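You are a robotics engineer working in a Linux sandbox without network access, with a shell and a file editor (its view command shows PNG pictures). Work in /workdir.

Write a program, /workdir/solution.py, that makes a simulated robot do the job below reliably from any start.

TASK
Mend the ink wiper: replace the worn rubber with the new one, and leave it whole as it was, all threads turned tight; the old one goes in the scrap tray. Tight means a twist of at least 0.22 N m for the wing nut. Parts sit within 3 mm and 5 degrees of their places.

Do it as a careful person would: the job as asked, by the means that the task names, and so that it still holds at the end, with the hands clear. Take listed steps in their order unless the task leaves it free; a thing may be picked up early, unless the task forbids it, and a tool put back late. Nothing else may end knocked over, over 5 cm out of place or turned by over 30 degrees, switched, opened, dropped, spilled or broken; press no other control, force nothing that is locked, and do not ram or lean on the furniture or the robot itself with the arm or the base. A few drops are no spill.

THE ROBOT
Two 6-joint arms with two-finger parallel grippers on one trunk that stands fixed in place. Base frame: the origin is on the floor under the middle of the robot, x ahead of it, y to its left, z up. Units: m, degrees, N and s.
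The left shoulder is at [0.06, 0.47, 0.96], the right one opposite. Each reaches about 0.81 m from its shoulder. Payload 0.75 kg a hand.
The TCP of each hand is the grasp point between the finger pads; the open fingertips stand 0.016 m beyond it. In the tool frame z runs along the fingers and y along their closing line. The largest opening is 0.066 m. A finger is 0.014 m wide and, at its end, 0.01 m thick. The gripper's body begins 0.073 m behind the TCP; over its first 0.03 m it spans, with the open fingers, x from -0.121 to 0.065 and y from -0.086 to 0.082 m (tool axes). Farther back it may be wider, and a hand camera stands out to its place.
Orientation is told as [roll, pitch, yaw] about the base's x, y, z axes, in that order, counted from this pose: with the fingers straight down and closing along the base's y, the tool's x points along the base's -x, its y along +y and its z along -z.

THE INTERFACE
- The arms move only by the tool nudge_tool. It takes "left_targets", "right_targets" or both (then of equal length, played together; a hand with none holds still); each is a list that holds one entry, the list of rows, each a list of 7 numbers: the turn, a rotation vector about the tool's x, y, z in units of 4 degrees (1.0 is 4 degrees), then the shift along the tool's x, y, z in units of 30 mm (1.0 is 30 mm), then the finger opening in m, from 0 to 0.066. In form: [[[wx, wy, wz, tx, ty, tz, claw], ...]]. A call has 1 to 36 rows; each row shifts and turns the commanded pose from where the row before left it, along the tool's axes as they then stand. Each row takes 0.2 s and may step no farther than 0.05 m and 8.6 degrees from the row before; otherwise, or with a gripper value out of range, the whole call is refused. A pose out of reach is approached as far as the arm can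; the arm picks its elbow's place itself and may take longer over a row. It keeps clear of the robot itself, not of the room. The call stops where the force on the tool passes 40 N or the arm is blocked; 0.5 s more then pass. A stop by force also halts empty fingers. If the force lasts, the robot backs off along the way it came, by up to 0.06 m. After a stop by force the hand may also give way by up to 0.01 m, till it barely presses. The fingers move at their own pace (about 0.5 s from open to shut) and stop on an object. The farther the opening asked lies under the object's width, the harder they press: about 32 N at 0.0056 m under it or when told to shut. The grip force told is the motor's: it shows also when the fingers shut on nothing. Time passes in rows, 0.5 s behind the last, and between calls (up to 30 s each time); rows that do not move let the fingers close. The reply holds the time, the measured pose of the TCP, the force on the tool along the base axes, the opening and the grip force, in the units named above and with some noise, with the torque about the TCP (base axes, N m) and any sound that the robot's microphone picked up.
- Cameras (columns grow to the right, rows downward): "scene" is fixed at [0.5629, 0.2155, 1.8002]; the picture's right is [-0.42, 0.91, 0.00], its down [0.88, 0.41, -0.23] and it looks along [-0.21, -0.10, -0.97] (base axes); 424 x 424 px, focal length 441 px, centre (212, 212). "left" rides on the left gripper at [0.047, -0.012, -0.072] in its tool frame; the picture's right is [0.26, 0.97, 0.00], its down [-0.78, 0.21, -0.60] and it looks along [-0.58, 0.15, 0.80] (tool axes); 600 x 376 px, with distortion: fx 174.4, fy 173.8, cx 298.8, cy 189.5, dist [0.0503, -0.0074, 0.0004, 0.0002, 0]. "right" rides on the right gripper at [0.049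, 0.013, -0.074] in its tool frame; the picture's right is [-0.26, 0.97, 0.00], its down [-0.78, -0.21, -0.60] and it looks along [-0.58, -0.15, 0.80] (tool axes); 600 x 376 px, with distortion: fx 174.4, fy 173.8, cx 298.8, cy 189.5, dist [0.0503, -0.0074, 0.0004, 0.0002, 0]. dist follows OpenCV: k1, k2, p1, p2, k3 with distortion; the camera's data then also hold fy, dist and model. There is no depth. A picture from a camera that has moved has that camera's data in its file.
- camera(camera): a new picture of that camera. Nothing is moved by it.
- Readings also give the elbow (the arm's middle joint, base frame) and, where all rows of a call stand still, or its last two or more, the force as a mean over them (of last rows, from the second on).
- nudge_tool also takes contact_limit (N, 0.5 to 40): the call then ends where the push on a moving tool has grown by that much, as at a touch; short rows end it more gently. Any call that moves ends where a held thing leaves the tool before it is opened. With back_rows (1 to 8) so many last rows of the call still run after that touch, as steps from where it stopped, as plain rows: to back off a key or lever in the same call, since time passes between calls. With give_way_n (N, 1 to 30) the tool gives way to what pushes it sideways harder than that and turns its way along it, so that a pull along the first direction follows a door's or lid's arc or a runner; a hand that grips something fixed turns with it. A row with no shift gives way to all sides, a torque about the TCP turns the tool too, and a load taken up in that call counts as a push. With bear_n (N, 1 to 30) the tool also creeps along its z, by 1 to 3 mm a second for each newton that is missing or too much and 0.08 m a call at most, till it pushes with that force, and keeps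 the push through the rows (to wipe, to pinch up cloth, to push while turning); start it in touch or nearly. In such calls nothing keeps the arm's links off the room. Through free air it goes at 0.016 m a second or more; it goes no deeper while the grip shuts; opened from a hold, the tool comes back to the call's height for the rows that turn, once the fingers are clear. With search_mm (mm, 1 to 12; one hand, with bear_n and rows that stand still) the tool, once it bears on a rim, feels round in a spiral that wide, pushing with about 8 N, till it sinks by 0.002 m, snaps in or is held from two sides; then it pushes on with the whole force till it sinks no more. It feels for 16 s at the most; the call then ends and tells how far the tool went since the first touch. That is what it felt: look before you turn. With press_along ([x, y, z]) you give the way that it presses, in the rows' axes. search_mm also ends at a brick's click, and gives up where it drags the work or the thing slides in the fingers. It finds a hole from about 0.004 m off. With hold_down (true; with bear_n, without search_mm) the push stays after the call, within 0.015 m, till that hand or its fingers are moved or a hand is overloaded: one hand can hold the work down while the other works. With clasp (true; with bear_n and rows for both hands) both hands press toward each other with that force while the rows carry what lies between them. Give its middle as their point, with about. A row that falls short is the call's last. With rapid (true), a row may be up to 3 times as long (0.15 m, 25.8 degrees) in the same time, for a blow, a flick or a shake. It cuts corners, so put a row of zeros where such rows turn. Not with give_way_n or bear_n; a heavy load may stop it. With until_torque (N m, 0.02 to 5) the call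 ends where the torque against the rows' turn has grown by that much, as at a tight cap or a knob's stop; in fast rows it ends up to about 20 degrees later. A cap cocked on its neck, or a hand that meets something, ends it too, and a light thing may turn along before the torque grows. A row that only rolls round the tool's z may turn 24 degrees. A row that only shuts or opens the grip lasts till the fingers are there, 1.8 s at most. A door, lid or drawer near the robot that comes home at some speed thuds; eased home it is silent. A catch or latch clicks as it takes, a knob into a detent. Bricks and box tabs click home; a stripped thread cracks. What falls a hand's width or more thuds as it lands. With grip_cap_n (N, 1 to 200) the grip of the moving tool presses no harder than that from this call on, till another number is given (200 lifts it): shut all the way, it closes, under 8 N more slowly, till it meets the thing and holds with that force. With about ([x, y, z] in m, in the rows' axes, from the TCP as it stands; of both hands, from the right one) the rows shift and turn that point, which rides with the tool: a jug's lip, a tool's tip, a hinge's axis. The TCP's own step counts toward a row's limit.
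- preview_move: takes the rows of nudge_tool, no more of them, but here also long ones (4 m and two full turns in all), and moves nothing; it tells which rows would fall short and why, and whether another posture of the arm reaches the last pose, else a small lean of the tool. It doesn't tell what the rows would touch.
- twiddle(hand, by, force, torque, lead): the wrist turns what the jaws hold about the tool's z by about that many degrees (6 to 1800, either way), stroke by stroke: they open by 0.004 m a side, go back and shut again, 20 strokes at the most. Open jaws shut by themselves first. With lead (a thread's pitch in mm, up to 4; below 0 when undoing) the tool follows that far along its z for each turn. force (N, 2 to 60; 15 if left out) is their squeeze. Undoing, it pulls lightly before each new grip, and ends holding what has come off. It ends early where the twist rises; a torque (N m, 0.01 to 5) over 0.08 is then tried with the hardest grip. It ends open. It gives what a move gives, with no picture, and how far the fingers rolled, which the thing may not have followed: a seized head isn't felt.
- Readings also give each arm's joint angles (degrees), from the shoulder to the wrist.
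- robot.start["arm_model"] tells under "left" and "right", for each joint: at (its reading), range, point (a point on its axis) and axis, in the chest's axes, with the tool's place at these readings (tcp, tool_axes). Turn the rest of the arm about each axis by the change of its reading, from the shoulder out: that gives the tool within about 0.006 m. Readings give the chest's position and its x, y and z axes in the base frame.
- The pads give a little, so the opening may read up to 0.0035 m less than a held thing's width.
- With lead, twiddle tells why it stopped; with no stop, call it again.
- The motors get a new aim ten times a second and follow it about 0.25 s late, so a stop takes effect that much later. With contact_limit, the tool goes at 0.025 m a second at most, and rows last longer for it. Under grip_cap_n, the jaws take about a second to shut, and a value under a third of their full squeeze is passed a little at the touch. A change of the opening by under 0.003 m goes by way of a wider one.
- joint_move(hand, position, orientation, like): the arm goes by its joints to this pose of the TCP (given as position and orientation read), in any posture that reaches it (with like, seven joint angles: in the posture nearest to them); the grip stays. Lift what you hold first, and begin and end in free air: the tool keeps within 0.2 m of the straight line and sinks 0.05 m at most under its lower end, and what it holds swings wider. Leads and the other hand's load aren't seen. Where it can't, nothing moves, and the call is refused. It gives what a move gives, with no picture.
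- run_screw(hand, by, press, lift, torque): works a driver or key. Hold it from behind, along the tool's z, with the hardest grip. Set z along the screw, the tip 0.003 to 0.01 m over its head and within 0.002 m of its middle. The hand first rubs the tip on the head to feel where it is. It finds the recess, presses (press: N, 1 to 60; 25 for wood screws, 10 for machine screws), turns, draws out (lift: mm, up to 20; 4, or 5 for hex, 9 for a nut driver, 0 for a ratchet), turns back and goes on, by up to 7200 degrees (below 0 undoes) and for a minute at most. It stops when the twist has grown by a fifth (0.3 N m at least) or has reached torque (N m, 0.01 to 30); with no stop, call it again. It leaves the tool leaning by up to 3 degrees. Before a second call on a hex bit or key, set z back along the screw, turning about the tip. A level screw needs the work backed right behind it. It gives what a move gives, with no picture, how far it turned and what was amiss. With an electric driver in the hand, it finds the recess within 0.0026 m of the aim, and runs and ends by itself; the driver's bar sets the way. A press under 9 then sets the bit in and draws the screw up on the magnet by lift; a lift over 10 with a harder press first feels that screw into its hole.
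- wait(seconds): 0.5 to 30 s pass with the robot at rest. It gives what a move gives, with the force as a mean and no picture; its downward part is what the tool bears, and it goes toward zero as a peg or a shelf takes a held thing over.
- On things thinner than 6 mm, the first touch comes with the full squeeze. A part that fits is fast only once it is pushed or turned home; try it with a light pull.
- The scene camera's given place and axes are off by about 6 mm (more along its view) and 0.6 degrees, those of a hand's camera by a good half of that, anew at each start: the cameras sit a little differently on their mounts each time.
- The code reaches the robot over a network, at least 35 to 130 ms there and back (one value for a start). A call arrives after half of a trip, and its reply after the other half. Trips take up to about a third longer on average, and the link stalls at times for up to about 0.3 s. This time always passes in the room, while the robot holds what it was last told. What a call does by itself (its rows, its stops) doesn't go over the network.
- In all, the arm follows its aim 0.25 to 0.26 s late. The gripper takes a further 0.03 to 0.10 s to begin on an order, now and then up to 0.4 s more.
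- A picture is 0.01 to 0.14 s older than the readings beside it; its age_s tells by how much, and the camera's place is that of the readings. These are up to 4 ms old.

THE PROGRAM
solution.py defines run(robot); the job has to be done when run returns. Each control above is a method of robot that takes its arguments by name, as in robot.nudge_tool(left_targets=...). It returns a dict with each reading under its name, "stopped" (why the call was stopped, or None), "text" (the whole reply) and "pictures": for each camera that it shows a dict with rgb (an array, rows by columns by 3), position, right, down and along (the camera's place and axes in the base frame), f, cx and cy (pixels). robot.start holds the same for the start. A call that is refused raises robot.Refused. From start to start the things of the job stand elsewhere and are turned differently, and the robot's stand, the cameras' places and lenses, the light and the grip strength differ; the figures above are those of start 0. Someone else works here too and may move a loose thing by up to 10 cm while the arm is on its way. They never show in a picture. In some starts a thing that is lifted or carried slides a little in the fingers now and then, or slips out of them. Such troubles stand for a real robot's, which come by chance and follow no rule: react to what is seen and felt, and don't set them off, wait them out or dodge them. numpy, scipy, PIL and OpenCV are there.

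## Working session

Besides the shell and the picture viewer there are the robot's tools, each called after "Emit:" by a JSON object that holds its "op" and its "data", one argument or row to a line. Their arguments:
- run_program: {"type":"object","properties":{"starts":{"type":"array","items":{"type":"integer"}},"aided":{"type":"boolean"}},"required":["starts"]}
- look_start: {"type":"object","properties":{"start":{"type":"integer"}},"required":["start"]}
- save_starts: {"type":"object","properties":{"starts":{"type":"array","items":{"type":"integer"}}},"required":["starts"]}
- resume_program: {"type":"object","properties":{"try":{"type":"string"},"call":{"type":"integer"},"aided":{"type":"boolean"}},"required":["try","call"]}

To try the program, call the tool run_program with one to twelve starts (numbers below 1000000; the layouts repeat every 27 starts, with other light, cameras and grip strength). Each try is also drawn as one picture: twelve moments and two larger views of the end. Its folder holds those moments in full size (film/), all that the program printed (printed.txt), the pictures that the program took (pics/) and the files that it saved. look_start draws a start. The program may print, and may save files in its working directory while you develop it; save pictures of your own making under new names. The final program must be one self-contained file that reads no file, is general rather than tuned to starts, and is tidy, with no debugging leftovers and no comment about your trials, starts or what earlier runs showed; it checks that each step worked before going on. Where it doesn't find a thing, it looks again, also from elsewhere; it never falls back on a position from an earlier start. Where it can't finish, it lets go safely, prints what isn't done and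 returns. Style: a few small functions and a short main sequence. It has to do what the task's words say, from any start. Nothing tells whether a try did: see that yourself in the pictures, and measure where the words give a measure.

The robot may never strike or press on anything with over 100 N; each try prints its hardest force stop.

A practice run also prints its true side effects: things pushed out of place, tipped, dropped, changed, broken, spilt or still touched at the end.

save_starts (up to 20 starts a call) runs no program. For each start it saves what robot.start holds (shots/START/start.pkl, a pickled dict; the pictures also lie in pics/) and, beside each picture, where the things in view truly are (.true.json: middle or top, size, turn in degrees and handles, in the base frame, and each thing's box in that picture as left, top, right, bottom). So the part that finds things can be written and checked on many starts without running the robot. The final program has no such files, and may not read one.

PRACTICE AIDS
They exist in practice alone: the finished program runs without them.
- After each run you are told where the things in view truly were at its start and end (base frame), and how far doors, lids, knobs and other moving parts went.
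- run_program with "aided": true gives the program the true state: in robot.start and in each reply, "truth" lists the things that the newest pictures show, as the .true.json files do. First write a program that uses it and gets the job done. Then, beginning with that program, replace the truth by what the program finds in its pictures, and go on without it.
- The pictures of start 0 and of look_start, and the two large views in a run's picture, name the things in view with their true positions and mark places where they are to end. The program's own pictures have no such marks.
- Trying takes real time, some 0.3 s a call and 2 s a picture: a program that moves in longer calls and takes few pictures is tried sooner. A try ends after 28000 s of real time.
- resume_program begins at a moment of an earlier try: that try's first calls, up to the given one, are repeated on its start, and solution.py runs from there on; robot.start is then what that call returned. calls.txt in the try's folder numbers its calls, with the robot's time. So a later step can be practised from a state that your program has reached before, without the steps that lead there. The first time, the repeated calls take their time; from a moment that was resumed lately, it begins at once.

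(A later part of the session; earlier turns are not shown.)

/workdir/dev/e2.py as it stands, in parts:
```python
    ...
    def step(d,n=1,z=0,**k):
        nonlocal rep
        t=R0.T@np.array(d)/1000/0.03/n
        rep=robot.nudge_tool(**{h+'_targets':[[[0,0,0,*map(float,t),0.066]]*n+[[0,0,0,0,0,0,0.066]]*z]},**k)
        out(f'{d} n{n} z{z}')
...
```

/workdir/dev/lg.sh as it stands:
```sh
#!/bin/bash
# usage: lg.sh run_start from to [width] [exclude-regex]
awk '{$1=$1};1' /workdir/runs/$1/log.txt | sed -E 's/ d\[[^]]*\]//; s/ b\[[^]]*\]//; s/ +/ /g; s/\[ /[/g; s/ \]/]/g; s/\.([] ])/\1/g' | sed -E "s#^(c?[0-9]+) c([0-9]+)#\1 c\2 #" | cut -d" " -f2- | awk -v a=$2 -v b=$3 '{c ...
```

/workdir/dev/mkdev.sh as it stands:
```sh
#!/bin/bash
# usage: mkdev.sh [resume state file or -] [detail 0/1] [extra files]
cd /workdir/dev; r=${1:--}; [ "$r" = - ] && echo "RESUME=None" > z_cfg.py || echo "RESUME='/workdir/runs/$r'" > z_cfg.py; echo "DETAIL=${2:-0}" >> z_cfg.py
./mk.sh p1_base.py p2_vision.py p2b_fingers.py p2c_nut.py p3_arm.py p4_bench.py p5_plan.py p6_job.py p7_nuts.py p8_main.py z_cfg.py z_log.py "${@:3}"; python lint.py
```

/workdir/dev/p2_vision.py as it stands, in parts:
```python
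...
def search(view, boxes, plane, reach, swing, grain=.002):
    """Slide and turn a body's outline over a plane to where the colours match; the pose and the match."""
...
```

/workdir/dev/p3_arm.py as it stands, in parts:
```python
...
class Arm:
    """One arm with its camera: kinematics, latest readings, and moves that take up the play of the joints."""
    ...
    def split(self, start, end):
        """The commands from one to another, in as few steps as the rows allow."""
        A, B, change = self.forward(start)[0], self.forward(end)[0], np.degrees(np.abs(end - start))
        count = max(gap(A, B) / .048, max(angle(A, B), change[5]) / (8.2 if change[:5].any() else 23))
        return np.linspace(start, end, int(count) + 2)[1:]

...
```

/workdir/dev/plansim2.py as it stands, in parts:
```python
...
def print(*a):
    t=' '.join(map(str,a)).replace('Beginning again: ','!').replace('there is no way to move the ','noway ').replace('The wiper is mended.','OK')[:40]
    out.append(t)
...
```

View /workdir/dev/a.png

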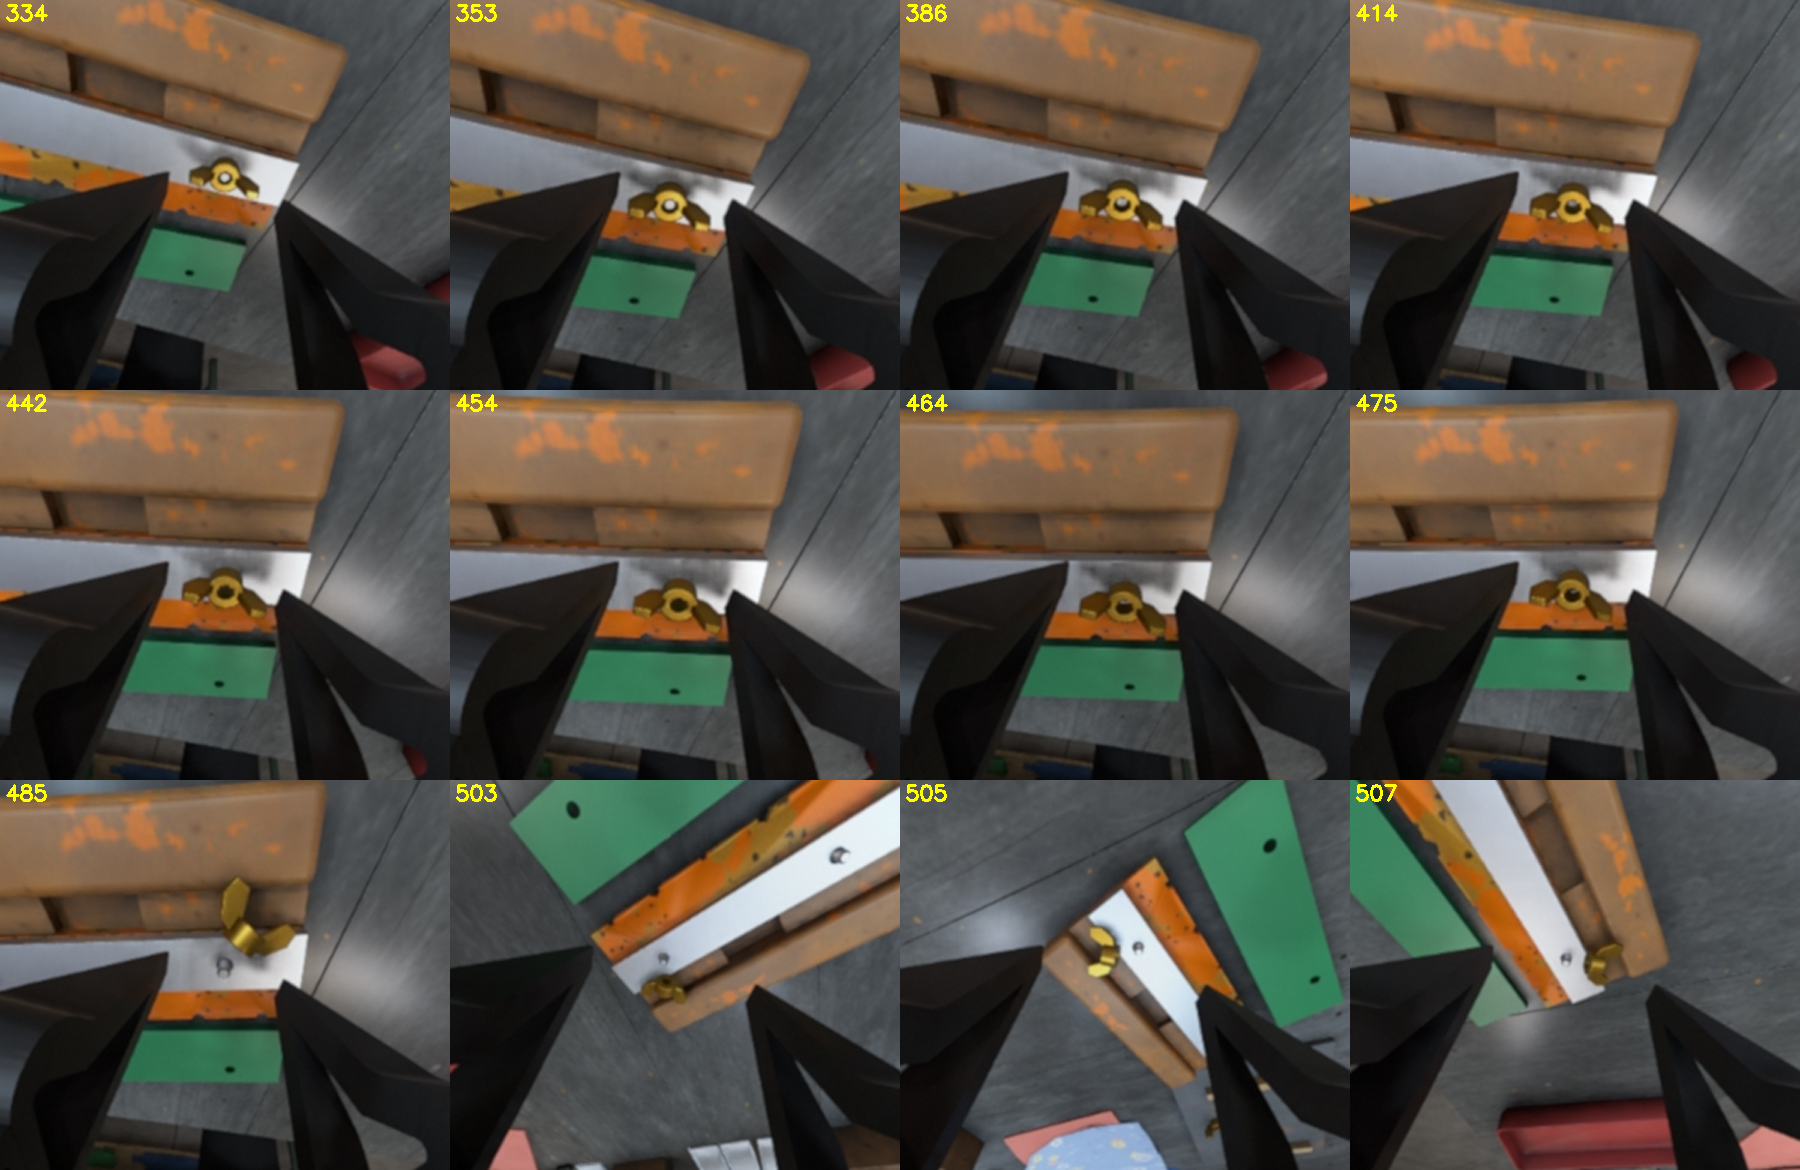

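```bash
cd /workdir/dev; cat > an98.py <<'P'
import glob,re,collections
import numpy as np
rows=[];errs=[]
for f in sorted(glob.glob('/workdir/runs/03[2-9]_*/log.txt')):
    cur=None
    for l in open(f):
        l=' '.join(l.split()[2:])
        if l.startswith('unscrew'): cur=dict(f=f[14:-8],z=[],tries=[],seen=[])
        elif cur is not None:
            if l.startswith('wind ->'): cur['z'].append(float(re.search(r' z (\S+)',l)[1]))
            elif l.startswith('size_up'):
                m=re.search(r'-> \[\s*(\S+).*fit z (\S+) ',l); cur['seen'].append((len(cur['z']),float(m[1]),float(m[2])))
            elif l.startswith('comes_off'):
                ok='True' in l.split('[')[0]; cur['tries'].append((len(cur['z']),ok))
                if ok: rows.append(cur); cur=None
            elif l.startswith('TROUBLE'): cur=None
c=collections.Counter((r['tries'][0][0],r['tries'][-1][0]) for r in rows); print(sorted(c.items()))
for r in rows:
    if r['tries'][0][0]!=12 : print(r['f'],r['tries'],r['z'][::2],[(a,round(c-b,1)) for a,b,c in r['seen']])
d=np.array([c-b for r in rows for a,b,c in r['seen'][2:]]); print(np.percentile(d,[0,1,5,50,95,99,100]))
P
python an98.py | cut -c1-260 | head -40;  ls /workdir/runs/040_start1008/pics | grep png | head -40 | tr '\n' ' '; sed -n '26,100p' /workdir/runs/040_start1008/calls.txt | awk '{printf "%s:%s%s ",$1,$2,($4=="camera"?"C":"")}'
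```

```text
[((1, 1), 1), ((1, 2), 1), ((12, 12), 2), ((12, 13), 103), ((13, 13), 7), ((17, 17), 1)]
032_start34 [(1, True)] [32.5] [(0, -0.2), (0, 0.0), (0, -0.4)]
032_start38 [(13, True)] [26.5, 27.5, 28.5, 29.5, 30.5, 31.5, 32.0] [(0, 0.1), (0, 0.2), (1, -0.3), (4, -0.6), (7, -0.8), (10, -1.0), (11, -1.0), (12, -1.0)]
032_start40 [(13, True)] [26.5, 27.5, 28.5, 29.5, 30.5, 31.1, 31.8] [(0, -0.6), (0, -0.5), (1, -0.5), (4, -0.6), (7, -0.8), (10, -1.0), (11, -1.0), (12, -1.0)]
032_start86 [(13, True)] [26.4, 27.4, 28.3, 29.3, 30.3, 31.2, 32.2] [(0, -0.5), (0, -0.5), (1, -0.6), (4, -1.0), (7, -1.0), (10, -1.0), (11, -0.9), (12, -0.9)]
032_start88 [(17, True)] [26.5, 27.5, 28.5, 29.5, 29.7, 30.2, 31.2, 30.8, 30.6] [(0, 0.6), (0, 0.2), (1, -0.3), (4, -0.6), (7, -1.0), (10, -1.0), (13, -1.0), (14, -1.0), (15, -1.0), (16, -1.0)]
033_start115 [(13, True)] [26.5, 27.5, 28.5, 29.5, 30.5, 31.2, 32.1] [(0, -0.2), (0, 0.1), (1, -0.1), (4, -0.8), (7, -0.9), (7, -0.6), (10, -1.0), (11, -1.0), (12, -1.0)]
036_start318 [(13, True)] [26.5, 27.5, 28.5, 29.5, 30.4, 31.4, 32.1] [(0, 0.2), (0, -0.1), (1, -0.8), (4, -0.8), (7, -1.0), (10, -1.0), (11, -1.0), (12, -0.5)]
037_start329 [(13, True)] [26.4, 27.4, 28.4, 29.4, 30.4, 30.9, 31.9] [(0, -0.4), (0, -0.6), (1, -0.3), (4, -0.2), (7, -0.5), (10, -1.0), (11, -0.9), (12, -1.0)]
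037_start358 [(1, False), (2, True)] [31.8] [(0, -1.3), (0, 1.2), (0, 1.0), (0, 1.3), (1, 0.2)]
039_start410 [(13, True)] [26.4, 27.4, 28.4, 29.4, 30.2, 31.2, 31.9] [(0, 0.0), (0, 0.1), (1, -0.5), (4, -0.7), (7, -1.0), (10, -1.0), (11, -0.9), (12, -1.0)]
[-1.8 -1.  -1.  -0.3  0.6  0.9  1.3]
000_left.png 000_right.png 000_scene.png 006_scene.png 010_left.png 012_left.png 015_left.png 016_left.png 023_right.png 025_right.png 027_right.png 028_right.png 032_scene.png 033_scene.png 036_left.png 039_left.png 041_left.png 103_scene.png 105_left.png 108_left.png 116_scene.png 118_left.png 121_left.png 123_left.png 145_left.png 172_left.png 174_left.png 177_left.png 184_scene.png 186_left.png 188_left.png 191_left.png 224_left.png 247_left.png 249_left.png 252_left.png 254_left.png 261_scene.png 263_left.png 265_left.png 26:41.5C 27:41.8C 28:47.5 29:47.7C 30:52.8 31:53.0C 32:54.7 33:54.8C 34:55.9 35:56.8 36:57.6 37:58.5 38:59.3 39:60.1 40:61.2 41:62.1 42:63.0 43:63.8 44:64.7 45:65.6 46:66.7 47:67.6 48:68.4 49:69.2 50:70.1 51:71.0 52:71.8 53:72.8 54:73.7 55:74.5 56:75.4 57:76.5 58:77.6 59:78.4 60:79.2 61:80.1 62:81.0 63:81.9 64:82.8 65:83.6 66:84.4 67:85.3 68:86.2 69:87.0 70:87.9 71:88.7 72:90.2 73:91.0 74:91.9 75:92.7 76:93.6 77:94.6 78:96.3 79:97.2 80:98.0 81:98.8 82:99.7 83:101.3 84:106.6 85:107.5 86:107.7C 87:113.1 88:113.2C 89:114.9 90:115.0C 91:116.2 92:117.0 93:117.9 94:118.7 95:122.6 96:123.5 97:123.7C 98:127.9 99:128.0C 100:132.6 
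```

```bash
cd /workdir/dev; cat > ../solution.py <<'P'
def run(robot):
    s = robot.start
    print(s['left_position'], s['left_orientation'], s['left_width'], s['left_wrist_force'], s.get('stopped'))
    print([(t['centre'], t['yaw'], t['tilt']) for t in s.get('truth', []) if t['name'] == 'wiper handle'])
P
```

```text
(no output)
```

Emit:
{"op": "resume_program", "data": {
  "try": "040_start1008",
  "call": 71,
  "aided": true
}}

```text
start 1008: the program ran to its end; ended at 87 s after 0 calls; force stops 0; side effects: sq bar is still touched; picture: runs/041_start1008/film.png
truly, at the start (base frame, m): wiper handle middle [0.522, 0.055, 0.767], turned -130.0 degrees; new rubber middle [0.591, 0.28, 0.768], turned 166.0 degrees; clamp bar middle [0.503, 0.07, 0.772], turned -130.0 degrees; wing nut middle [0.539, 0.112, 0.785], turned -130.0 degrees; wing nut middle [0.468, 0.028, 0.785], turned -130.0 degrees; worn rubber middle [0.495, 0.077, 0.764], turned -130.0 degrees; tray top [0.578, -0.169, 0.754], turned -104.0 degrees; spares board middle [0.551, 0.331, 0.759], turned -87.0 degrees; scrap tray middle [0.578, -0.169, 0.765], turned -104.0 degrees
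truly, at the end (base frame, m): wiper handle middle [0.532, 0.046, 0.767], turned -131.0 degrees; new rubber middle [0.591, 0.28, 0.768], turned 166.0 degrees; clamp bar middle [0.514, 0.061, 0.772], turned -131.0 degrees; wing nut middle [0.55, 0.103, 0.785], turned -131.0 degrees; wing nut middle [0.478, 0.019, 0.785], turned -131.0 degrees; worn rubber middle [0.505, 0.068, 0.764], turned -131.0 degrees; tray top [0.578, -0.169, 0.754], turned -104.0 degrees; scrap tray middle [0.578, -0.169, 0.765], turned -104.0 degrees; spares board middle [0.551, 0.331, 0.759], turned -87.0 degrees; cardboard sheet middle [0.525, -0.49, 0.752], turned -90.0 degrees; foam offcut middle [0.785, 0.344, 0.752]; rubber band middle [0.608, -0.331, 0.751], turned -90.0 degrees; masking tape wad middle [0.582, -0.465, 0.758], turned -115.0 degrees; flowered cloth middle [0.793, 0.411, 0.753]; cord offcut middle [0.661, -0.332, 0.752]; sleeve block middle [0.949, 0.076, 0.832], turned -88.0 degrees
[0.5175, 0.0738, 0.7946] [8.6, -14.1, -132.1] 0.0002 [6.4, -4.2, 0.7] None
[([0.532, 0.046, 0.767], -131.0, 0)]
```

Emit:
{"op": "resume_program", "data": {
  "try": "040_start1008",
  "call": 77,
  "aided": true
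}}

```text
start 1008: the program ran to its end; ended at 93 s after 0 calls; force stops 0; side effects: none; picture: runs/042_start1008/film.png
truly, at the start (base frame, m): wiper handle middle [0.522, 0.055, 0.767], turned -130.0 degrees; new rubber middle [0.591, 0.28, 0.768], turned 166.0 degrees; clamp bar middle [0.503, 0.07, 0.772], turned -130.0 degrees; wing nut middle [0.539, 0.112, 0.785], turned -130.0 degrees; wing nut middle [0.468, 0.028, 0.785], turned -130.0 degrees; worn rubber middle [0.495, 0.077, 0.764], turned -130.0 degrees; tray top [0.578, -0.169, 0.754], turned -104.0 degrees; spares board middle [0.551, 0.331, 0.759], turned -87.0 degrees; scrap tray middle [0.578, -0.169, 0.765], turned -104.0 degrees
truly, at the end (base frame, m): wiper handle middle [0.528, 0.049, 0.767], turned -130.0 degrees; new rubber middle [0.591, 0.28, 0.768], turned 166.0 degrees; clamp bar middle [0.51, 0.064, 0.772], turned -130.0 degrees; wing nut middle [0.545, 0.107, 0.785], turned -130.0 degrees; worn rubber middle [0.501, 0.072, 0.764], turned -130.0 degrees; tray top [0.578, -0.169, 0.754], turned -104.0 degrees; scrap tray middle [0.578, -0.169, 0.765], turned -104.0 degrees; spares board middle [0.551, 0.331, 0.759], turned -87.0 degrees; cardboard sheet middle [0.525, -0.49, 0.752], turned -90.0 degrees; foam offcut middle [0.785, 0.344, 0.752]; rubber band middle [0.608, -0.331, 0.751], turned -90.0 degrees; masking tape wad middle [0.582, -0.465, 0.758], turned -115.0 degrees; flowered cloth middle [0.793, 0.411, 0.753]; cord offcut middle [0.661, -0.332, 0.752]; plastic sleeve middle [0.948, 0.076, 0.84]; sleeve block middle [0.949, 0.076, 0.832], turned -88.0 degrees
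[0.5168, 0.0744, 0.8148] [8.4, -14.1, -131.9] 0.0142 [0.3, 0.4, -3.3] None
[([0.528, 0.049, 0.767], -130.0, 0)]
```

```bash
cd /workdir/dev; cat > z_stop.py <<'P'
_note=Arm.note
def note(self,reply):
    _note(self,reply)
    if CALLS[0]>125: raise KeyboardInterrupt
Arm.note=note
P
./mkdev.sh - 1 z_stop.py
```

```text
undefined set()
unused [] []
```

Emit:
{"op": "run_program", "data": {
  "starts": [1008],
  "aided": true
}}

```text
start 1008: the program ran to its end; ended at 161 s after 126 calls; force stops 0; side effects: none; picture: runs/043_start1008/film.png
truly, at the start (base frame, m): wiper handle middle [0.522, 0.055, 0.767], turned -130.0 degrees; new rubber middle [0.591, 0.28, 0.768], turned 166.0 degrees; clamp bar middle [0.503, 0.07, 0.772], turned -130.0 degrees; wing nut middle [0.539, 0.112, 0.785], turned -130.0 degrees; wing nut middle [0.468, 0.028, 0.785], turned -130.0 degrees; worn rubber middle [0.495, 0.077, 0.764], turned -130.0 degrees; tray top [0.578, -0.169, 0.754], turned -104.0 degrees; spares board middle [0.551, 0.331, 0.759], turned -87.0 degrees; scrap tray middle [0.578, -0.169, 0.765], turned -104.0 degrees
truly, at the end (base frame, m): wiper handle middle [0.462, 0.006, 0.767], turned -91.0 degrees; new rubber middle [0.591, 0.28, 0.768], turned 166.0 degrees; clamp bar middle [0.439, 0.006, 0.772], turned -91.0 degrees; wing nut middle [0.44, 0.061, 0.787], turned 86.0 degrees; wing nut middle [0.438, -0.049, 0.785], turned -91.0 degrees; worn rubber middle [0.427, 0.007, 0.764], turned -91.0 degrees; tray top [0.578, -0.169, 0.754], turned -104.0 degrees; scrap tray middle [0.578, -0.169, 0.765], turned -104.0 degrees; spares board middle [0.551, 0.331, 0.759], turned -87.0 degrees; cardboard sheet middle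 [0.525, -0.49, 0.752], turned -90.0 degrees; masking tape wad middle [0.582, -0.465, 0.758], turned -115.0 degrees; rubber band middle [0.608, -0.331, 0.751], turned -90.0 degrees; foam offcut middle [0.785, 0.344, 0.752]
```

```bash
cd /workdir/dev; ./lg.sh 043_start1008 0 125 210 | sed -E 's/ lead \[[^]]*\]//; s/,//g' | grep -v "^c[0-9] \|^c1[0-9] \|^c2[0-4] " | head -90
```

```text
c26  true_up -> [9.3 -10.3 -0.3 -0.2 -2.7 0.9] [11.4 -6.7 -0.5 -0 1.5 -4.9] board [551.6 326.5 -86] spares[551 331 759]y-87.0t0 edge 0.447
c26  ===== put_by wing nut0
c26  survey
c27  wiper_leg left g3.8 [84.5 -7.4 0 0 0 40]
c27  examine wiper
c29  locate wiper [0.7 -1.3 0.5 -0.2 -0.1 0.3] s0.95 n346 k2
c29  wiper_leg left g3.8 [84.5 -7.8 0 0 0 40]
c29  take wiper left g3.8
c31  locate wiper [-0.3 2.4 0.5 0.7 0.1 -0.4] s0.87 n214 k2
c32   go [522.4 73 63.5] lean [-0.7 -12.2] r-98 w38 F [2.1 -1.6 1.3] W [522 55 767] -130.0 0
c33  locate wiper [-0.2 0.2 0 0.2 0 0.2] s0.93 n187 k2
c34   steer [520.5 74.8 63] lean [-1.4 -11.6] r-98 w38 F [5.8 -3.9 -0.9] W [522 55 767] -130.0 0
c35   steer [519.8 75.2 63.7] lean [-1.8 -11.5] r-98 w38 F [-2.9 2.0 -1.3] W [522 55 767] -130.0 0
c36   steer [520.5 74.6 63.7] lean [-1.5 -11.6] r-98 w38 F [-6.2 5.4 -0.6] W [522 55 767] -130.0 0
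c37   steer [520.6 74.4 63.9] lean [-1.5 -11.6] r-98 w38 F [-5.3 4.2 0.0] W [522 55 767] -130.0 0
c38   steer [521.4 73.8 63.3] lean [-1.1 -11.8] r-98 w38 F [-0.1 -0.2 2.1] W [522 55 767] -130.0 0
c39   steer [519.6 73.5 58.9] lean [-1.4 -11.7] r-98 w38 F [-0.7 0.6 1.9] W [522 55 767] -130.0 0
c40   steer [518.8 74.1 54.1] lean [-1.7 -11.4] r-98 w38 F [-2.5 1.8 1.9] W [522 55 767] -130.0 0
c41   steer [519.4 73.9 51.4] lean [-1.5 -11.5] r-98 w38 F [2.9 -1.6 1.7] W [522 55 767] -130.0 0
c42   steer [520 74.3 49.3] lean [-1.4 -11.5] r-98 w38 F [1.3 -1.1 1.6] W [522 55 767] -130.0 0
c43   steer [520.1 74.5 45.9] lean [-1.3 -11.6] r-98 w38 F [2.2 -1.8 2.6] W [522 55 767] -130.0 0
c44   steer [519.3 74.3 42.2] lean [-1.5 -11.6] r-99 w38 F [1.9 -1.8 2.5] W [522 55 767] -130.0 0
c45   steer [519.6 74.5 38.3] lean [-1.3 -11.6] r-98 w38 F [-1.0 0.7 1.9] W [522 55 767] -130.0 0
c46   steer [519.7 74.9 37.1] lean [-1.3 -11.4] r-98 w38 F [-3.0 2.5 6.4] W [522 55 767] -130.0 0
c46  creep 63.9>37.1 of 37.3 [0.4 -0.9 -0.2] tilt0.6
c47   steer [519.7 74.7 37] lean [-1.3 -11.6] r-98 w38 F [-3.4 2.3 2.1] W [522 55 767] -130.0 0
c48   steer [519.9 74.5 37.2] lean [-1.3 -11.6] r-98 w38 F [-5.0 3.9 0.7] W [522 55 767] -130.0 0
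c49   steer [519.9 74.3 37.5] lean [-1.2 -11.5] r-98 w38 F [-6.3 5.2 1.5] W [522 55 767] -130.0 0
c50   press [520.2 74.1 37.5] lean [-1.1 -11.6] r-98 w38 F [3.8 -2.8 0.4] W [522 55 767] -130.0 0
c51   grip [520.2 74.1 37.5] lean [-1.1 -11.5] r-98 w25 F [2.7 -2.2 1.6] W [522 55 767] -130.0 0
c51  closed w25.2 [-9.9 -1.9 37.5]
c52   steer [519 75 39] lean [-1.6 -11.1] r-98 w25 F [2.3 -1.5 -6.7] W [520 57 768] -130.0 0
c53   steer [520.6 74 40.8] lean [-1.3 -11.3] r-98 w25 F [-0.2 -0.3 -6.3] W [522 55 770] -129.0 0
c54   steer [520.3 73.9 42.9] lean [-1.3 -11.3] r-98 w25 F [10.0 -7.8 -7.8] W [521 55 772] -130.0 0
c55   steer [519.1 74.9 43.7] lean [-1.6 -11.1] r-98 w25 F [4.9 -3.7 -9.3] W [520 56 773] -130.0 0
c56   steer [521.5 73.3 49.3] lean [-1.3 -11.3] r-98 w25 F [5.1 -3.5 -7.6] W [523 55 779] -129.0 0
c56  creep 37.5>49.3 of 47.5 [-1.3 0.8 -0.3] tilt0.3
c57  regard [-0.5 -0.7 0.1 0.3 -0.2 -0.2] s0.89 n97 k4 rel [-0.8 1.1 11.8 -0 -0.1 0.2] true
c58   go [450.2 15 46.3] lean [5.9 -9.3] r-45 w25 F [9.6 -10.6 -7.7] W [462 8 777] -90.0 1
c58  lay left
c59   go [452.1 14.1 55.3] lean [-0.2 -10] r-48 w25 F [-8.4 9.9 -2.3] W [462 7 783] -90.0 7
c60   steer [452.3 13.6 53] lean [-0.1 -10.2] r-48 w25 F [-2.9 2.9 -2.1] W [462 7 780] -90.0 7
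c61   steer [452.1 14.8 49.3] lean [-0.3 -10] r-48 w25 F [1.6 -0.7 -1.7] W [462 8 776] -90.0 7
c62   steer [452.2 15 47.1] lean [-0.3 -10] r-48 w25 F [0.5 -0.1 -1.5] W [462 8 774] -90.0 7
c63   steer [452.8 14 43.7] lean [-0.1 -10.4] r-49 w25 F [1.5 -1.7 0.0] W [463 7 771] -90.0 6
c64   steer [452.7 13.6 42] lean [-0 -10.5] r-49 w25 F [-1.0 0.2 1.6] W [463 7 770] -91.0 5
c65   steer [452.1 13.4 39.1] lean [-0.5 -10.8] r-49 w25 F [-4.2 3.3 1.4] W [462 7 768] -91.0 2
c66   steer [451.8 13.4 37.3] lean [-0.7 -10.8] r-50 w25 F [-4.4 2.8 2.3] W [462 7 767] -91.0 1
c67   steer [451.6 13 36.3] lean [-0.7 -10.8] r-50 w25 F [-6.4 4.6 5.5] W [462 6 767] -91.0 0
c68   steer [451.7 13.1 36.3] lean [-0.7 -10.9] r-50 w25 F [-1.5 1.9 7.9] W [462 6 767] -91.0 0
c68  creep 55.3>36.3 of 23.5 TOUCH [1 2 0.3] tilt1.7
c68  release lead -0.41 T -0.13 F [-1.5 1.9 7.9] w 0.0253
c69   press [451.6 13 36.6] lean [-0.9 -10.7] r-50 w25 F [-3.5 3.7 -0.5] W [462 6 767] -91.0 0
c70   grip [450.8 14.1 36.1] lean [-1.1 -10.4] r-50 w39 F [-6.8 6.2 -0.1] W [462 6 767] -91.0 0
c71   steer [448.6 16.1 36.3] lean [-1.7 -9.8] r-50 w39 F [-0.5 -0.1 -2.1] W [462 6 767] -91.0 0
c72   steer [451 15.4 37.5] lean [-1 -10] r-49 w39 F [4.4 -4.6 -2.6] W [462 6 767] -91.0 0
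c73   steer [451 14.9 39.8] lean [-0.8 -10] r-49 w39 F [1.7 -1.5 -4.1] W [462 6 767] -91.0 0
c74   steer [450.6 15.1 43.2] lean [-0.9 -9.9] r-49 w39 F [1.0 -0.4 -3.6] W [462 6 767] -91.0 0
c75   steer [451 14.3 46.9] lean [-0.9 -9.8] r-49 w39 F [0.7 -1.2 -3.1] W [462 6 767] -91.0 0
c76   steer [451.3 13.6 55] lean [-0.6 -10.1] r-49 w39 F [3.8 -4.0 -3.3] W [462 6 767] -91.0 0
c76  creep 36.1>55.0 of 52.1 [-0.5 0.5 0.3] tilt0.5
c77  examine wing nut0
c79  locate wiper [1 -4.3 -1.3 -0.4 0.3 -1.8] s0.94 n335 k2
c79  unscrew wing nut0
c79  approach wing nut0 1
c79  examine wing nut0
c81  locate wiper [0.2 0.2 0 -0.1 0.2 0.1] s0.95 n329 k2
c83  locate wiper [0.6 -1 0.3 0.2 0.1 0.3] s0.97 n225 k2
c83  size_up -> [26 -0] fit z 26.2 s0.76 true [-55.6 0.8 35 0]t0 [54.4 0.7 35 0]t0
c83  poise left wing nut0 1 0
c85  locate wiper [-0.6 1.4 0.1 0.1 0.1 0.3] s0.79 n196 k2
c85  size_up -> [26 -1.1] fit z 26.4 s0.73 true [-55.6 0.8 35 0]t0 [54.4 0.7 35 0]t0
c94   steer [451.8 58.1 62.5] lean [0.2 -0.1] r-137 w46 F [-0.9 0.3 2.1] W [462 6 767] -91.0 0
c95   steer [452.2 57.7 59.6] lean [0.4 -0.2] r-137 w46 F [2.7 -1.2 2.2] W [462 6 767] -91.0 0
c96   steer [451.8 57.9 56.3] lean [0.2 -0.1] r-137 w46 F [-0.5 0.2 2.8] W [462 6 767] -91.0 0
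c97   steer [451.4 58.6 53.3] lean [0.3 -0.1] r-137 w46 F [2.2 -2.1 1.8] W [462 6 767] -91.0 0
c98   steer [451.2 58.6 48.9] lean [0.1 -0] r-137 w46 F [-1.3 1.2 2.7] W [462 6 767] -91.0 0
c99   steer [451.7 58.1 46.9] lean [0.3 -0.1] r-137 w46 F [0.7 -0.4 2.3] W [462 6 767] -91.0 0
c99  creep 74.9>46.9 of 48.0 [0.1 0.2 -0] tilt0.3
c100   press [451.8 58.1 46.6] lean [0.3 -0.1] r-137 w46 F [-2.2 3.0 -0.4] W [462 6 767] -91.0 0
c101   grip [451.8 58.2 46.6] lean [0.3 -0.1] r-137 w33 F [2.2 -2.9 0.4] W [462 6 767] -91.0 0
c102   press [452 58.4 46.6] lean [0.5 -0] r-137 w33 F [4.4 -4.4 16.6] W [462 6 767] -91.0 0
c103   spin [451.8 58.3 46.6] lean [0.5 0] r42 w33 F [-1.4 0.8 14.4] W [462 6 767] -91.0 0
c103  wind -> False roll 42 z 26.5 w32.7 T-0.08 F[-1.4 0.8 14.4]
c104   press [451.7 58.2 46.5] lean [0.5 -0] r42 w33 F [4.1 -4.3 3.1] W [462 6 767] -91.0 0
c105   grip [451.8 58.1 46.5] lean [0.6 -0.1] r42 w46 F [2.1 -1.4 0.1] W [462 6 767] -91.0 0
c106   spin [452.4 58 47.2] lean [0.6 -0] r-138 w46 F [0.2 -1.4 0.5] W [462 6 767] -91.0 0
c107  locate wiper [0.4 0.4 0.1 0 -0 0.3] s0.80 n198 k2
c107  size_up -> [26.5 176.3] fit z 26.4 s0.74 true [-54.6 0.8 36 179]t0 [55.4 0.7 35 0]t0
c108   steer [451.9 58.5 47.1] lean [0.5 0.2] r-139 w46 F [-0.4 0.1 -0.1] W [462 6 767] -91.0 0
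```

```bash
cd /workdir/dev; python - <<'P'
import glob,re
n=0;carry=0
for f in sorted(glob.glob('/workdir/runs/0[23]*/log.txt')):
    L=[' '.join(l.split()[1:]) for l in open(f)]; step=''
    for i,l in enumerate(L):
        if '=====' in l: step=l
        if re.search(r'comes_off -> True|take .*nut',l): carry+=1
        if 'TROUBLE' in l and 'left the tool' in l and 'nut' in step:
            prev=[x for x in L[max(0,i-12):i] if re.search(r' (lay|take|start_nut|unscrew|perch|wind|comes_off)',x)]
            nxt=next((x for x in L[i:i+40] if 'locate wing' in x),'')
            print(f[14:-8],step.split('=====')[1],'|',prev[-1][:40] if prev else '','|',re.findall(r'wing\[[^]]*\]y\S*',nxt))
print(carry)
P
awk '{printf "%s:%s%s ",$1,$2,($4=="camera"?"C":$4=="joint_move"?"J":"")}' /workdir/runs/040_start1001/calls.txt | tr ' ' '\n' | grep J | tr '\n' ' '
```

```text
022_start21  put_by wing nut0 | c56 take right wiper g0.4 | []
022_start8  put_by wing nut0 | c161 lay right | []
027_start32  fasten wing nut0 |  | ['wing[562. 303. 791.]y-133.0t0', 'wing[491. 397. 767.]y-2.0t0']
027_start32  fasten wing nut0 |  | []
027_start34  put_by wing nut0 | c16 take left wiper g0.4 | []
029_start57  fasten wing nut0 |  | ['wing[383. 105. 776.]y124.0t83', 'wing[ 525. -265. 759.]y45.0t0']
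032_start34  put_by wing nut1 | c415 comes_off -> True [ 55.7 -1.5 41.4  | ['wing[465. 241. 759.]y-6.0t0', 'wing[452. 40. 791.]y-120.0t0']
649
2:5.1J 4:10.0J 15:24.7J 25:38.4J 59:79.6J 110:132.7J 342:392.2J 349:403.1J 639:690.9J 693:747.4J 764:815.5J 841:892.6J 916:966.3J 1171:1250.3J 1229:1309.2J 1389:1480.0J 1547:1680.0J 1586:1725.9J 1593:1735.6J 1649:1792.4J 
```

```bash
cd /workdir/runs/040_start1001; for r in 300,352 1560,1600; do sed -n "${r}p" calls.txt | awk '{printf "%s:%s%s ",$1,$2,($4=="camera"?"C":$4=="joint_move"?"J":"")}'; echo; done; sed -n '1,125p' calls.txt | awk '{printf "%s:%s%s ",$1,$2,($4=="camera"?"C":$4=="joint_move"?"J":"")}'; cat printed.txt | cut -c1-200;  ls pics | grep png | sort -n | head -40 | tr '\n' ' '
```

```text
300:348.6 301:349.4 302:350.1 303:350.9 304:351.8 305:354.4 306:354.4C 307:355.6 308:356.3 309:357.8 310:358.7 311:361.4 312:362.1 313:362.9 314:363.6 315:364.4 316:365.1 317:365.2C 318:366.2 319:367.0 320:367.8 321:367.8C 322:368.1C 323:369.4 324:371.8 325:373.2 326:373.9 327:374.7 328:375.4 329:376.2 330:376.9 331:377.7 332:378.4 333:379.7 334:380.4 335:381.2 336:381.9 337:382.7 338:384.3 339:388.4 340:388.5C 341:391.4 342:392.2J 343:392.2C 344:396.9 345:396.9C 346:398.4 347:398.4C 348:402.3 349:403.1J 350:407.6 351:407.7C 352:411.3 
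1560:1697.9 1561:1698.7 1562:1699.4 1563:1700.2 1564:1700.9 1565:1701.7 1566:1702.4 1567:1703.2 1568:1703.9 1569:1704.9 1570:1705.8 1571:1706.6 1572:1707.3 1573:1708.1 1574:1708.8 1575:1709.6 1576:1711.5 1577:1712.3 1578:1713.2 1579:1714.0 1580:1714.7 1581:1715.5 1582:1716.2 1583:1717.0 1584:1718.5 1585:1725.1 1586:1725.9J 1587:1725.9C 1588:1729.8 1589:1729.8C 1590:1731.2 1591:1731.3C 1592:1734.8 1593:1735.6J 1594:1735.6C 1595:1740.7 1596:1740.7C 1597:1745.2 1598:1745.2C 1599:1746.9 1600:1746.9C 
1:4.3 2:5.1J 3:9.2 4:10.0J 5:10.1C 6:15.8 7:17.0 8:17.0C 9:18.2 10:18.2C 11:19.4 12:19.4C 13:19.8C 14:23.9 15:24.7J 16:29.5 17:30.7 18:30.8C 19:31.9 20:32.0C 21:33.1 22:33.2C 23:33.5C 24:37.6 25:38.4J 26:38.5C 27:38.7C 28:43.0 29:43.0C 30:50.0 31:50.0C 32:51.7 33:51.8C 34:52.9 35:53.6 36:54.6 37:55.3 38:56.1 39:56.8 40:57.6 41:58.3 42:59.1 43:59.8 44:60.8 45:62.0 46:63.0 47:63.7 48:64.5 49:65.2 50:66.0 51:66.7 52:67.5 53:68.2 54:69.6 55:70.3 56:71.1 57:72.4 58:78.8 59:79.6J 60:79.7C 61:83.9 62:84.0C 63:88.4 64:88.5C 65:90.1 66:90.2C 67:91.2 68:92.0 69:92.7 70:93.5 71:94.2 72:95.0 73:95.7 74:96.5 75:97.2 76:98.0 77:98.7 78:99.5 79:100.2 80:101.0 81:102.4 82:103.2 83:104.0 84:104.7 85:105.5 86:106.2 87:106.2C 88:108.8 89:111.1 90:112.7 91:113.4 92:114.2 93:114.9 94:115.7 95:116.4 96:117.2 97:118.0 98:118.7 99:119.7 100:120.4 101:121.2 102:121.9 103:122.8 104:123.7 105:124.5 106:126.0 107:128.2 108:128.2C 109:131.9 110:132.7J 111:132.8C 112:138.5 113:138.5C 114:143.4 115:143.4C 116:145.0 117:145.1C 118:146.2 119:146.9 120:147.7 121:148.4 122:149.2 123:149.9 124:150.9 125:151.8 Beginning again: the left arm was stopped: stopped in row 1 (left hand): the force on the tool passed its limit at 40 N (the readings are from after the stop); the commanded pose is now the measured o
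The wiper is mended.
000_left.png 000_right.png 000_scene.png 006_scene.png 010_left.png 012_left.png 014_left.png 015_left.png 022_right.png 024_right.png 026_right.png 027_right.png 031_scene.png 032_scene.png 034_left.png 037_left.png 039_left.png 071_scene.png 073_left.png 076_left.png 078_left.png 102_left.png 126_left.png 130_scene.png 132_left.png 135_left.png 137_left.png 156_left.png 181_left.png 183_left.png 185_left.png 187_left.png 208_left.png 236_left.png 245_left.png 284_left.png 312_left.png 321_left.png 335_left.png 342_left.png 
```

View /workdir/runs/040_start1001/film.png

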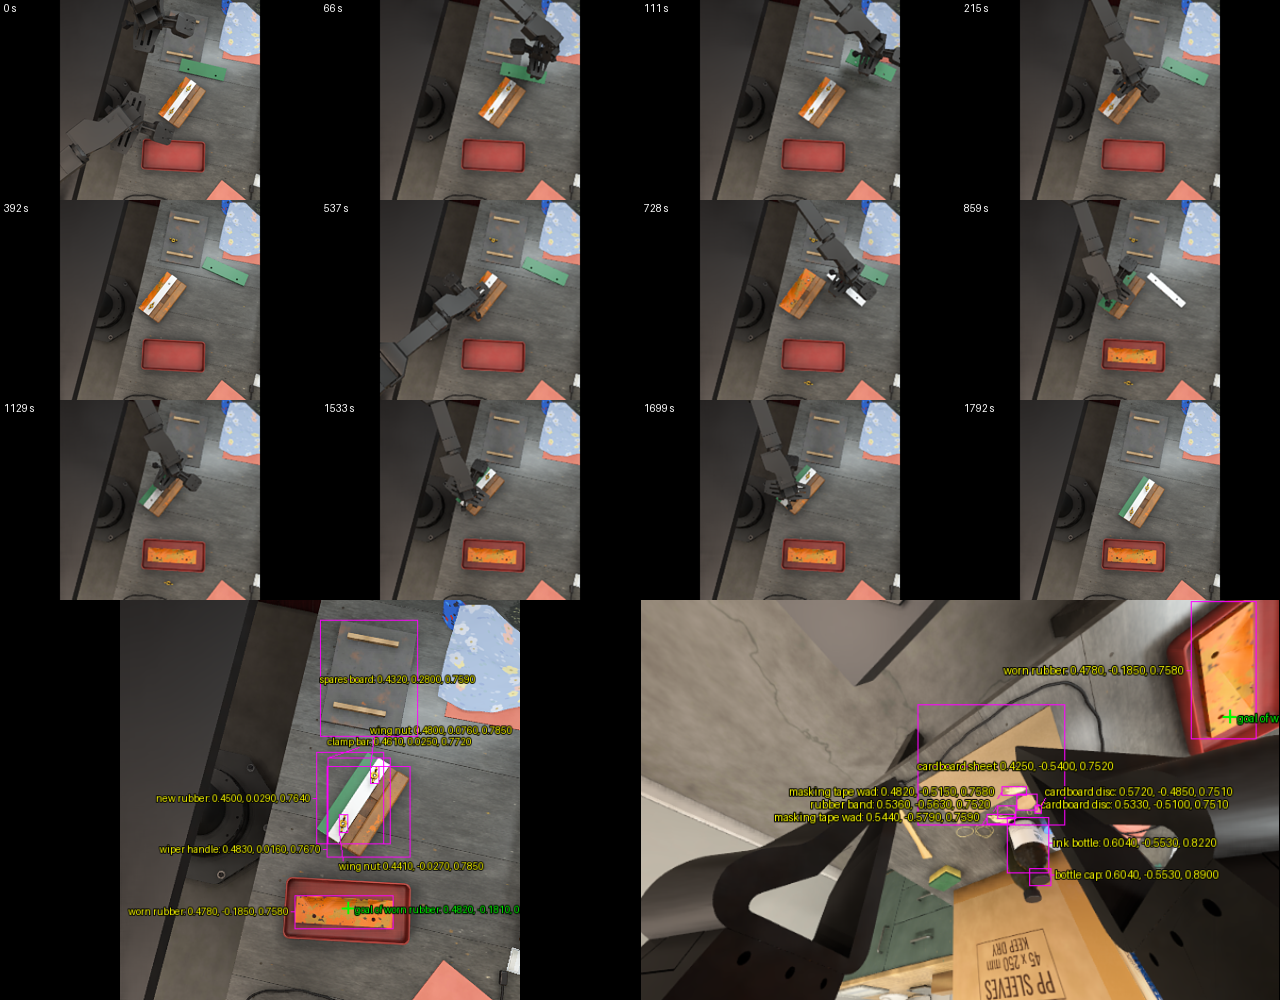

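```bash
cd /workdir/dev; cat > ../solution.py <<'P'
def run(robot):
    s = robot.start
    print(s['text'][:900])
P
```

```text
(no output)
```

Emit:
{"op": "resume_program", "data": {
  "try": "040_start1001",
  "call": 45
}}

```text
start 1001: the program ran to its end; ended at 66 s after 0 calls; force stops 0; side effects: sq rubber is still touched; picture: runs/044_start1001/film.png
truly, at the start (base frame, m): wiper handle middle [0.485, 0.014, 0.767], turned -114.0 degrees; new rubber middle [0.527, 0.165, 0.761], turned 179.0 degrees; clamp bar middle [0.463, 0.024, 0.772], turned -114.0 degrees; wing nut middle [0.486, 0.074, 0.785], turned -114.0 degrees; wing nut middle [0.441, -0.026, 0.785], turned -114.0 degrees; worn rubber middle [0.453, 0.029, 0.764], turned -114.0 degrees; tray top [0.481, -0.182, 0.754], turned -81.0 degrees; scrap tray middle [0.481, -0.182, 0.765], turned -81.0 degrees; spares board middle [0.432, 0.28, 0.759], turned -89.0 degrees; rubber band middle [0.508, -0.381, 0.751], turned -90.0 degrees; cord offcut middle [0.561, -0.382, 0.752]
truly, at the end (base frame, m): wiper handle middle [0.485, 0.014, 0.767], turned -114.0 degrees; new rubber middle [0.531, 0.149, 0.767], turned 179.0 degrees; clamp bar middle [0.463, 0.024, 0.772], turned -114.0 degrees; wing nut middle [0.486, 0.074, 0.785], turned -114.0 degrees; wing nut middle [0.441, -0.026, 0.785], turned -114.0 degrees; worn rubber middle [0.453, 0.029, 0.764], turned -114.0 degrees; tray top [0.481, -0.182, 0.754], turned -81.0 degrees; spares board middle [0.432, 0.28, 0.759], turned -89.0 degrees; foam offcut middle [0.685, 0.294, 0.752]; flowered cloth middle [0.693, 0.361, 0.753]; cloth scrap middle [0.576, 0.458, 0.751]; cardboard sheet middle [0.425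, -0.54, 0.752], turned -90.0 degrees; sleeve block middle [0.849, 0.026, 0.832], turned -88.0 degrees; plastic sleeve middle [0.848, 0.026, 0.84]; plastic sleeve middle [0.849, 0.026, 0.84]; sleeve block middle [0.85, 0.025, 0.837], turned -88.0 degrees
t: 66.1
left_position: [0.5436, 0.1628, 0.7917]
left_orientation: [12.4, -9.4, 178.2]
left_wrist_force: [3.9, -0.4, 6.8]
left_torque: [-0.12, 0.25, -0.1]
left_width: 0.0189
left_gripper_force: 31.0
left_joint angles: [27.2, 60.3, 0.0, 43.8, 15.4, 79.4, -157.0]
left_elbow: [0.3151, 0.3383, 1.0578]
right_position: [0.2586, -0.5194, 1.0168]
right_orientation: [-2.0, -1.0, -13.5]
right_wrist_force: [-0.8, -0.4, 0.6]
right_torque: [0.01, 0.02, -0.02]
right_width: 0.0656
right_gripper_force: 0.1
right_joint angles: [-11.9, -29.7, 0.0, 126.2, -2.1, 82.6, 1.8]
right_elbow: [-0.0357, -0.448, 1.2506]
left joints allow a turn about the tool's z of: [10.0, -330.0]
chest position: [-0.0003, 0.0, 0.9601]
chest axes: [[1.0, 0.0, 0.0003], [0.0, 1.0, -0.0001], [-0.0003, 0.0001, 1.0]]
```

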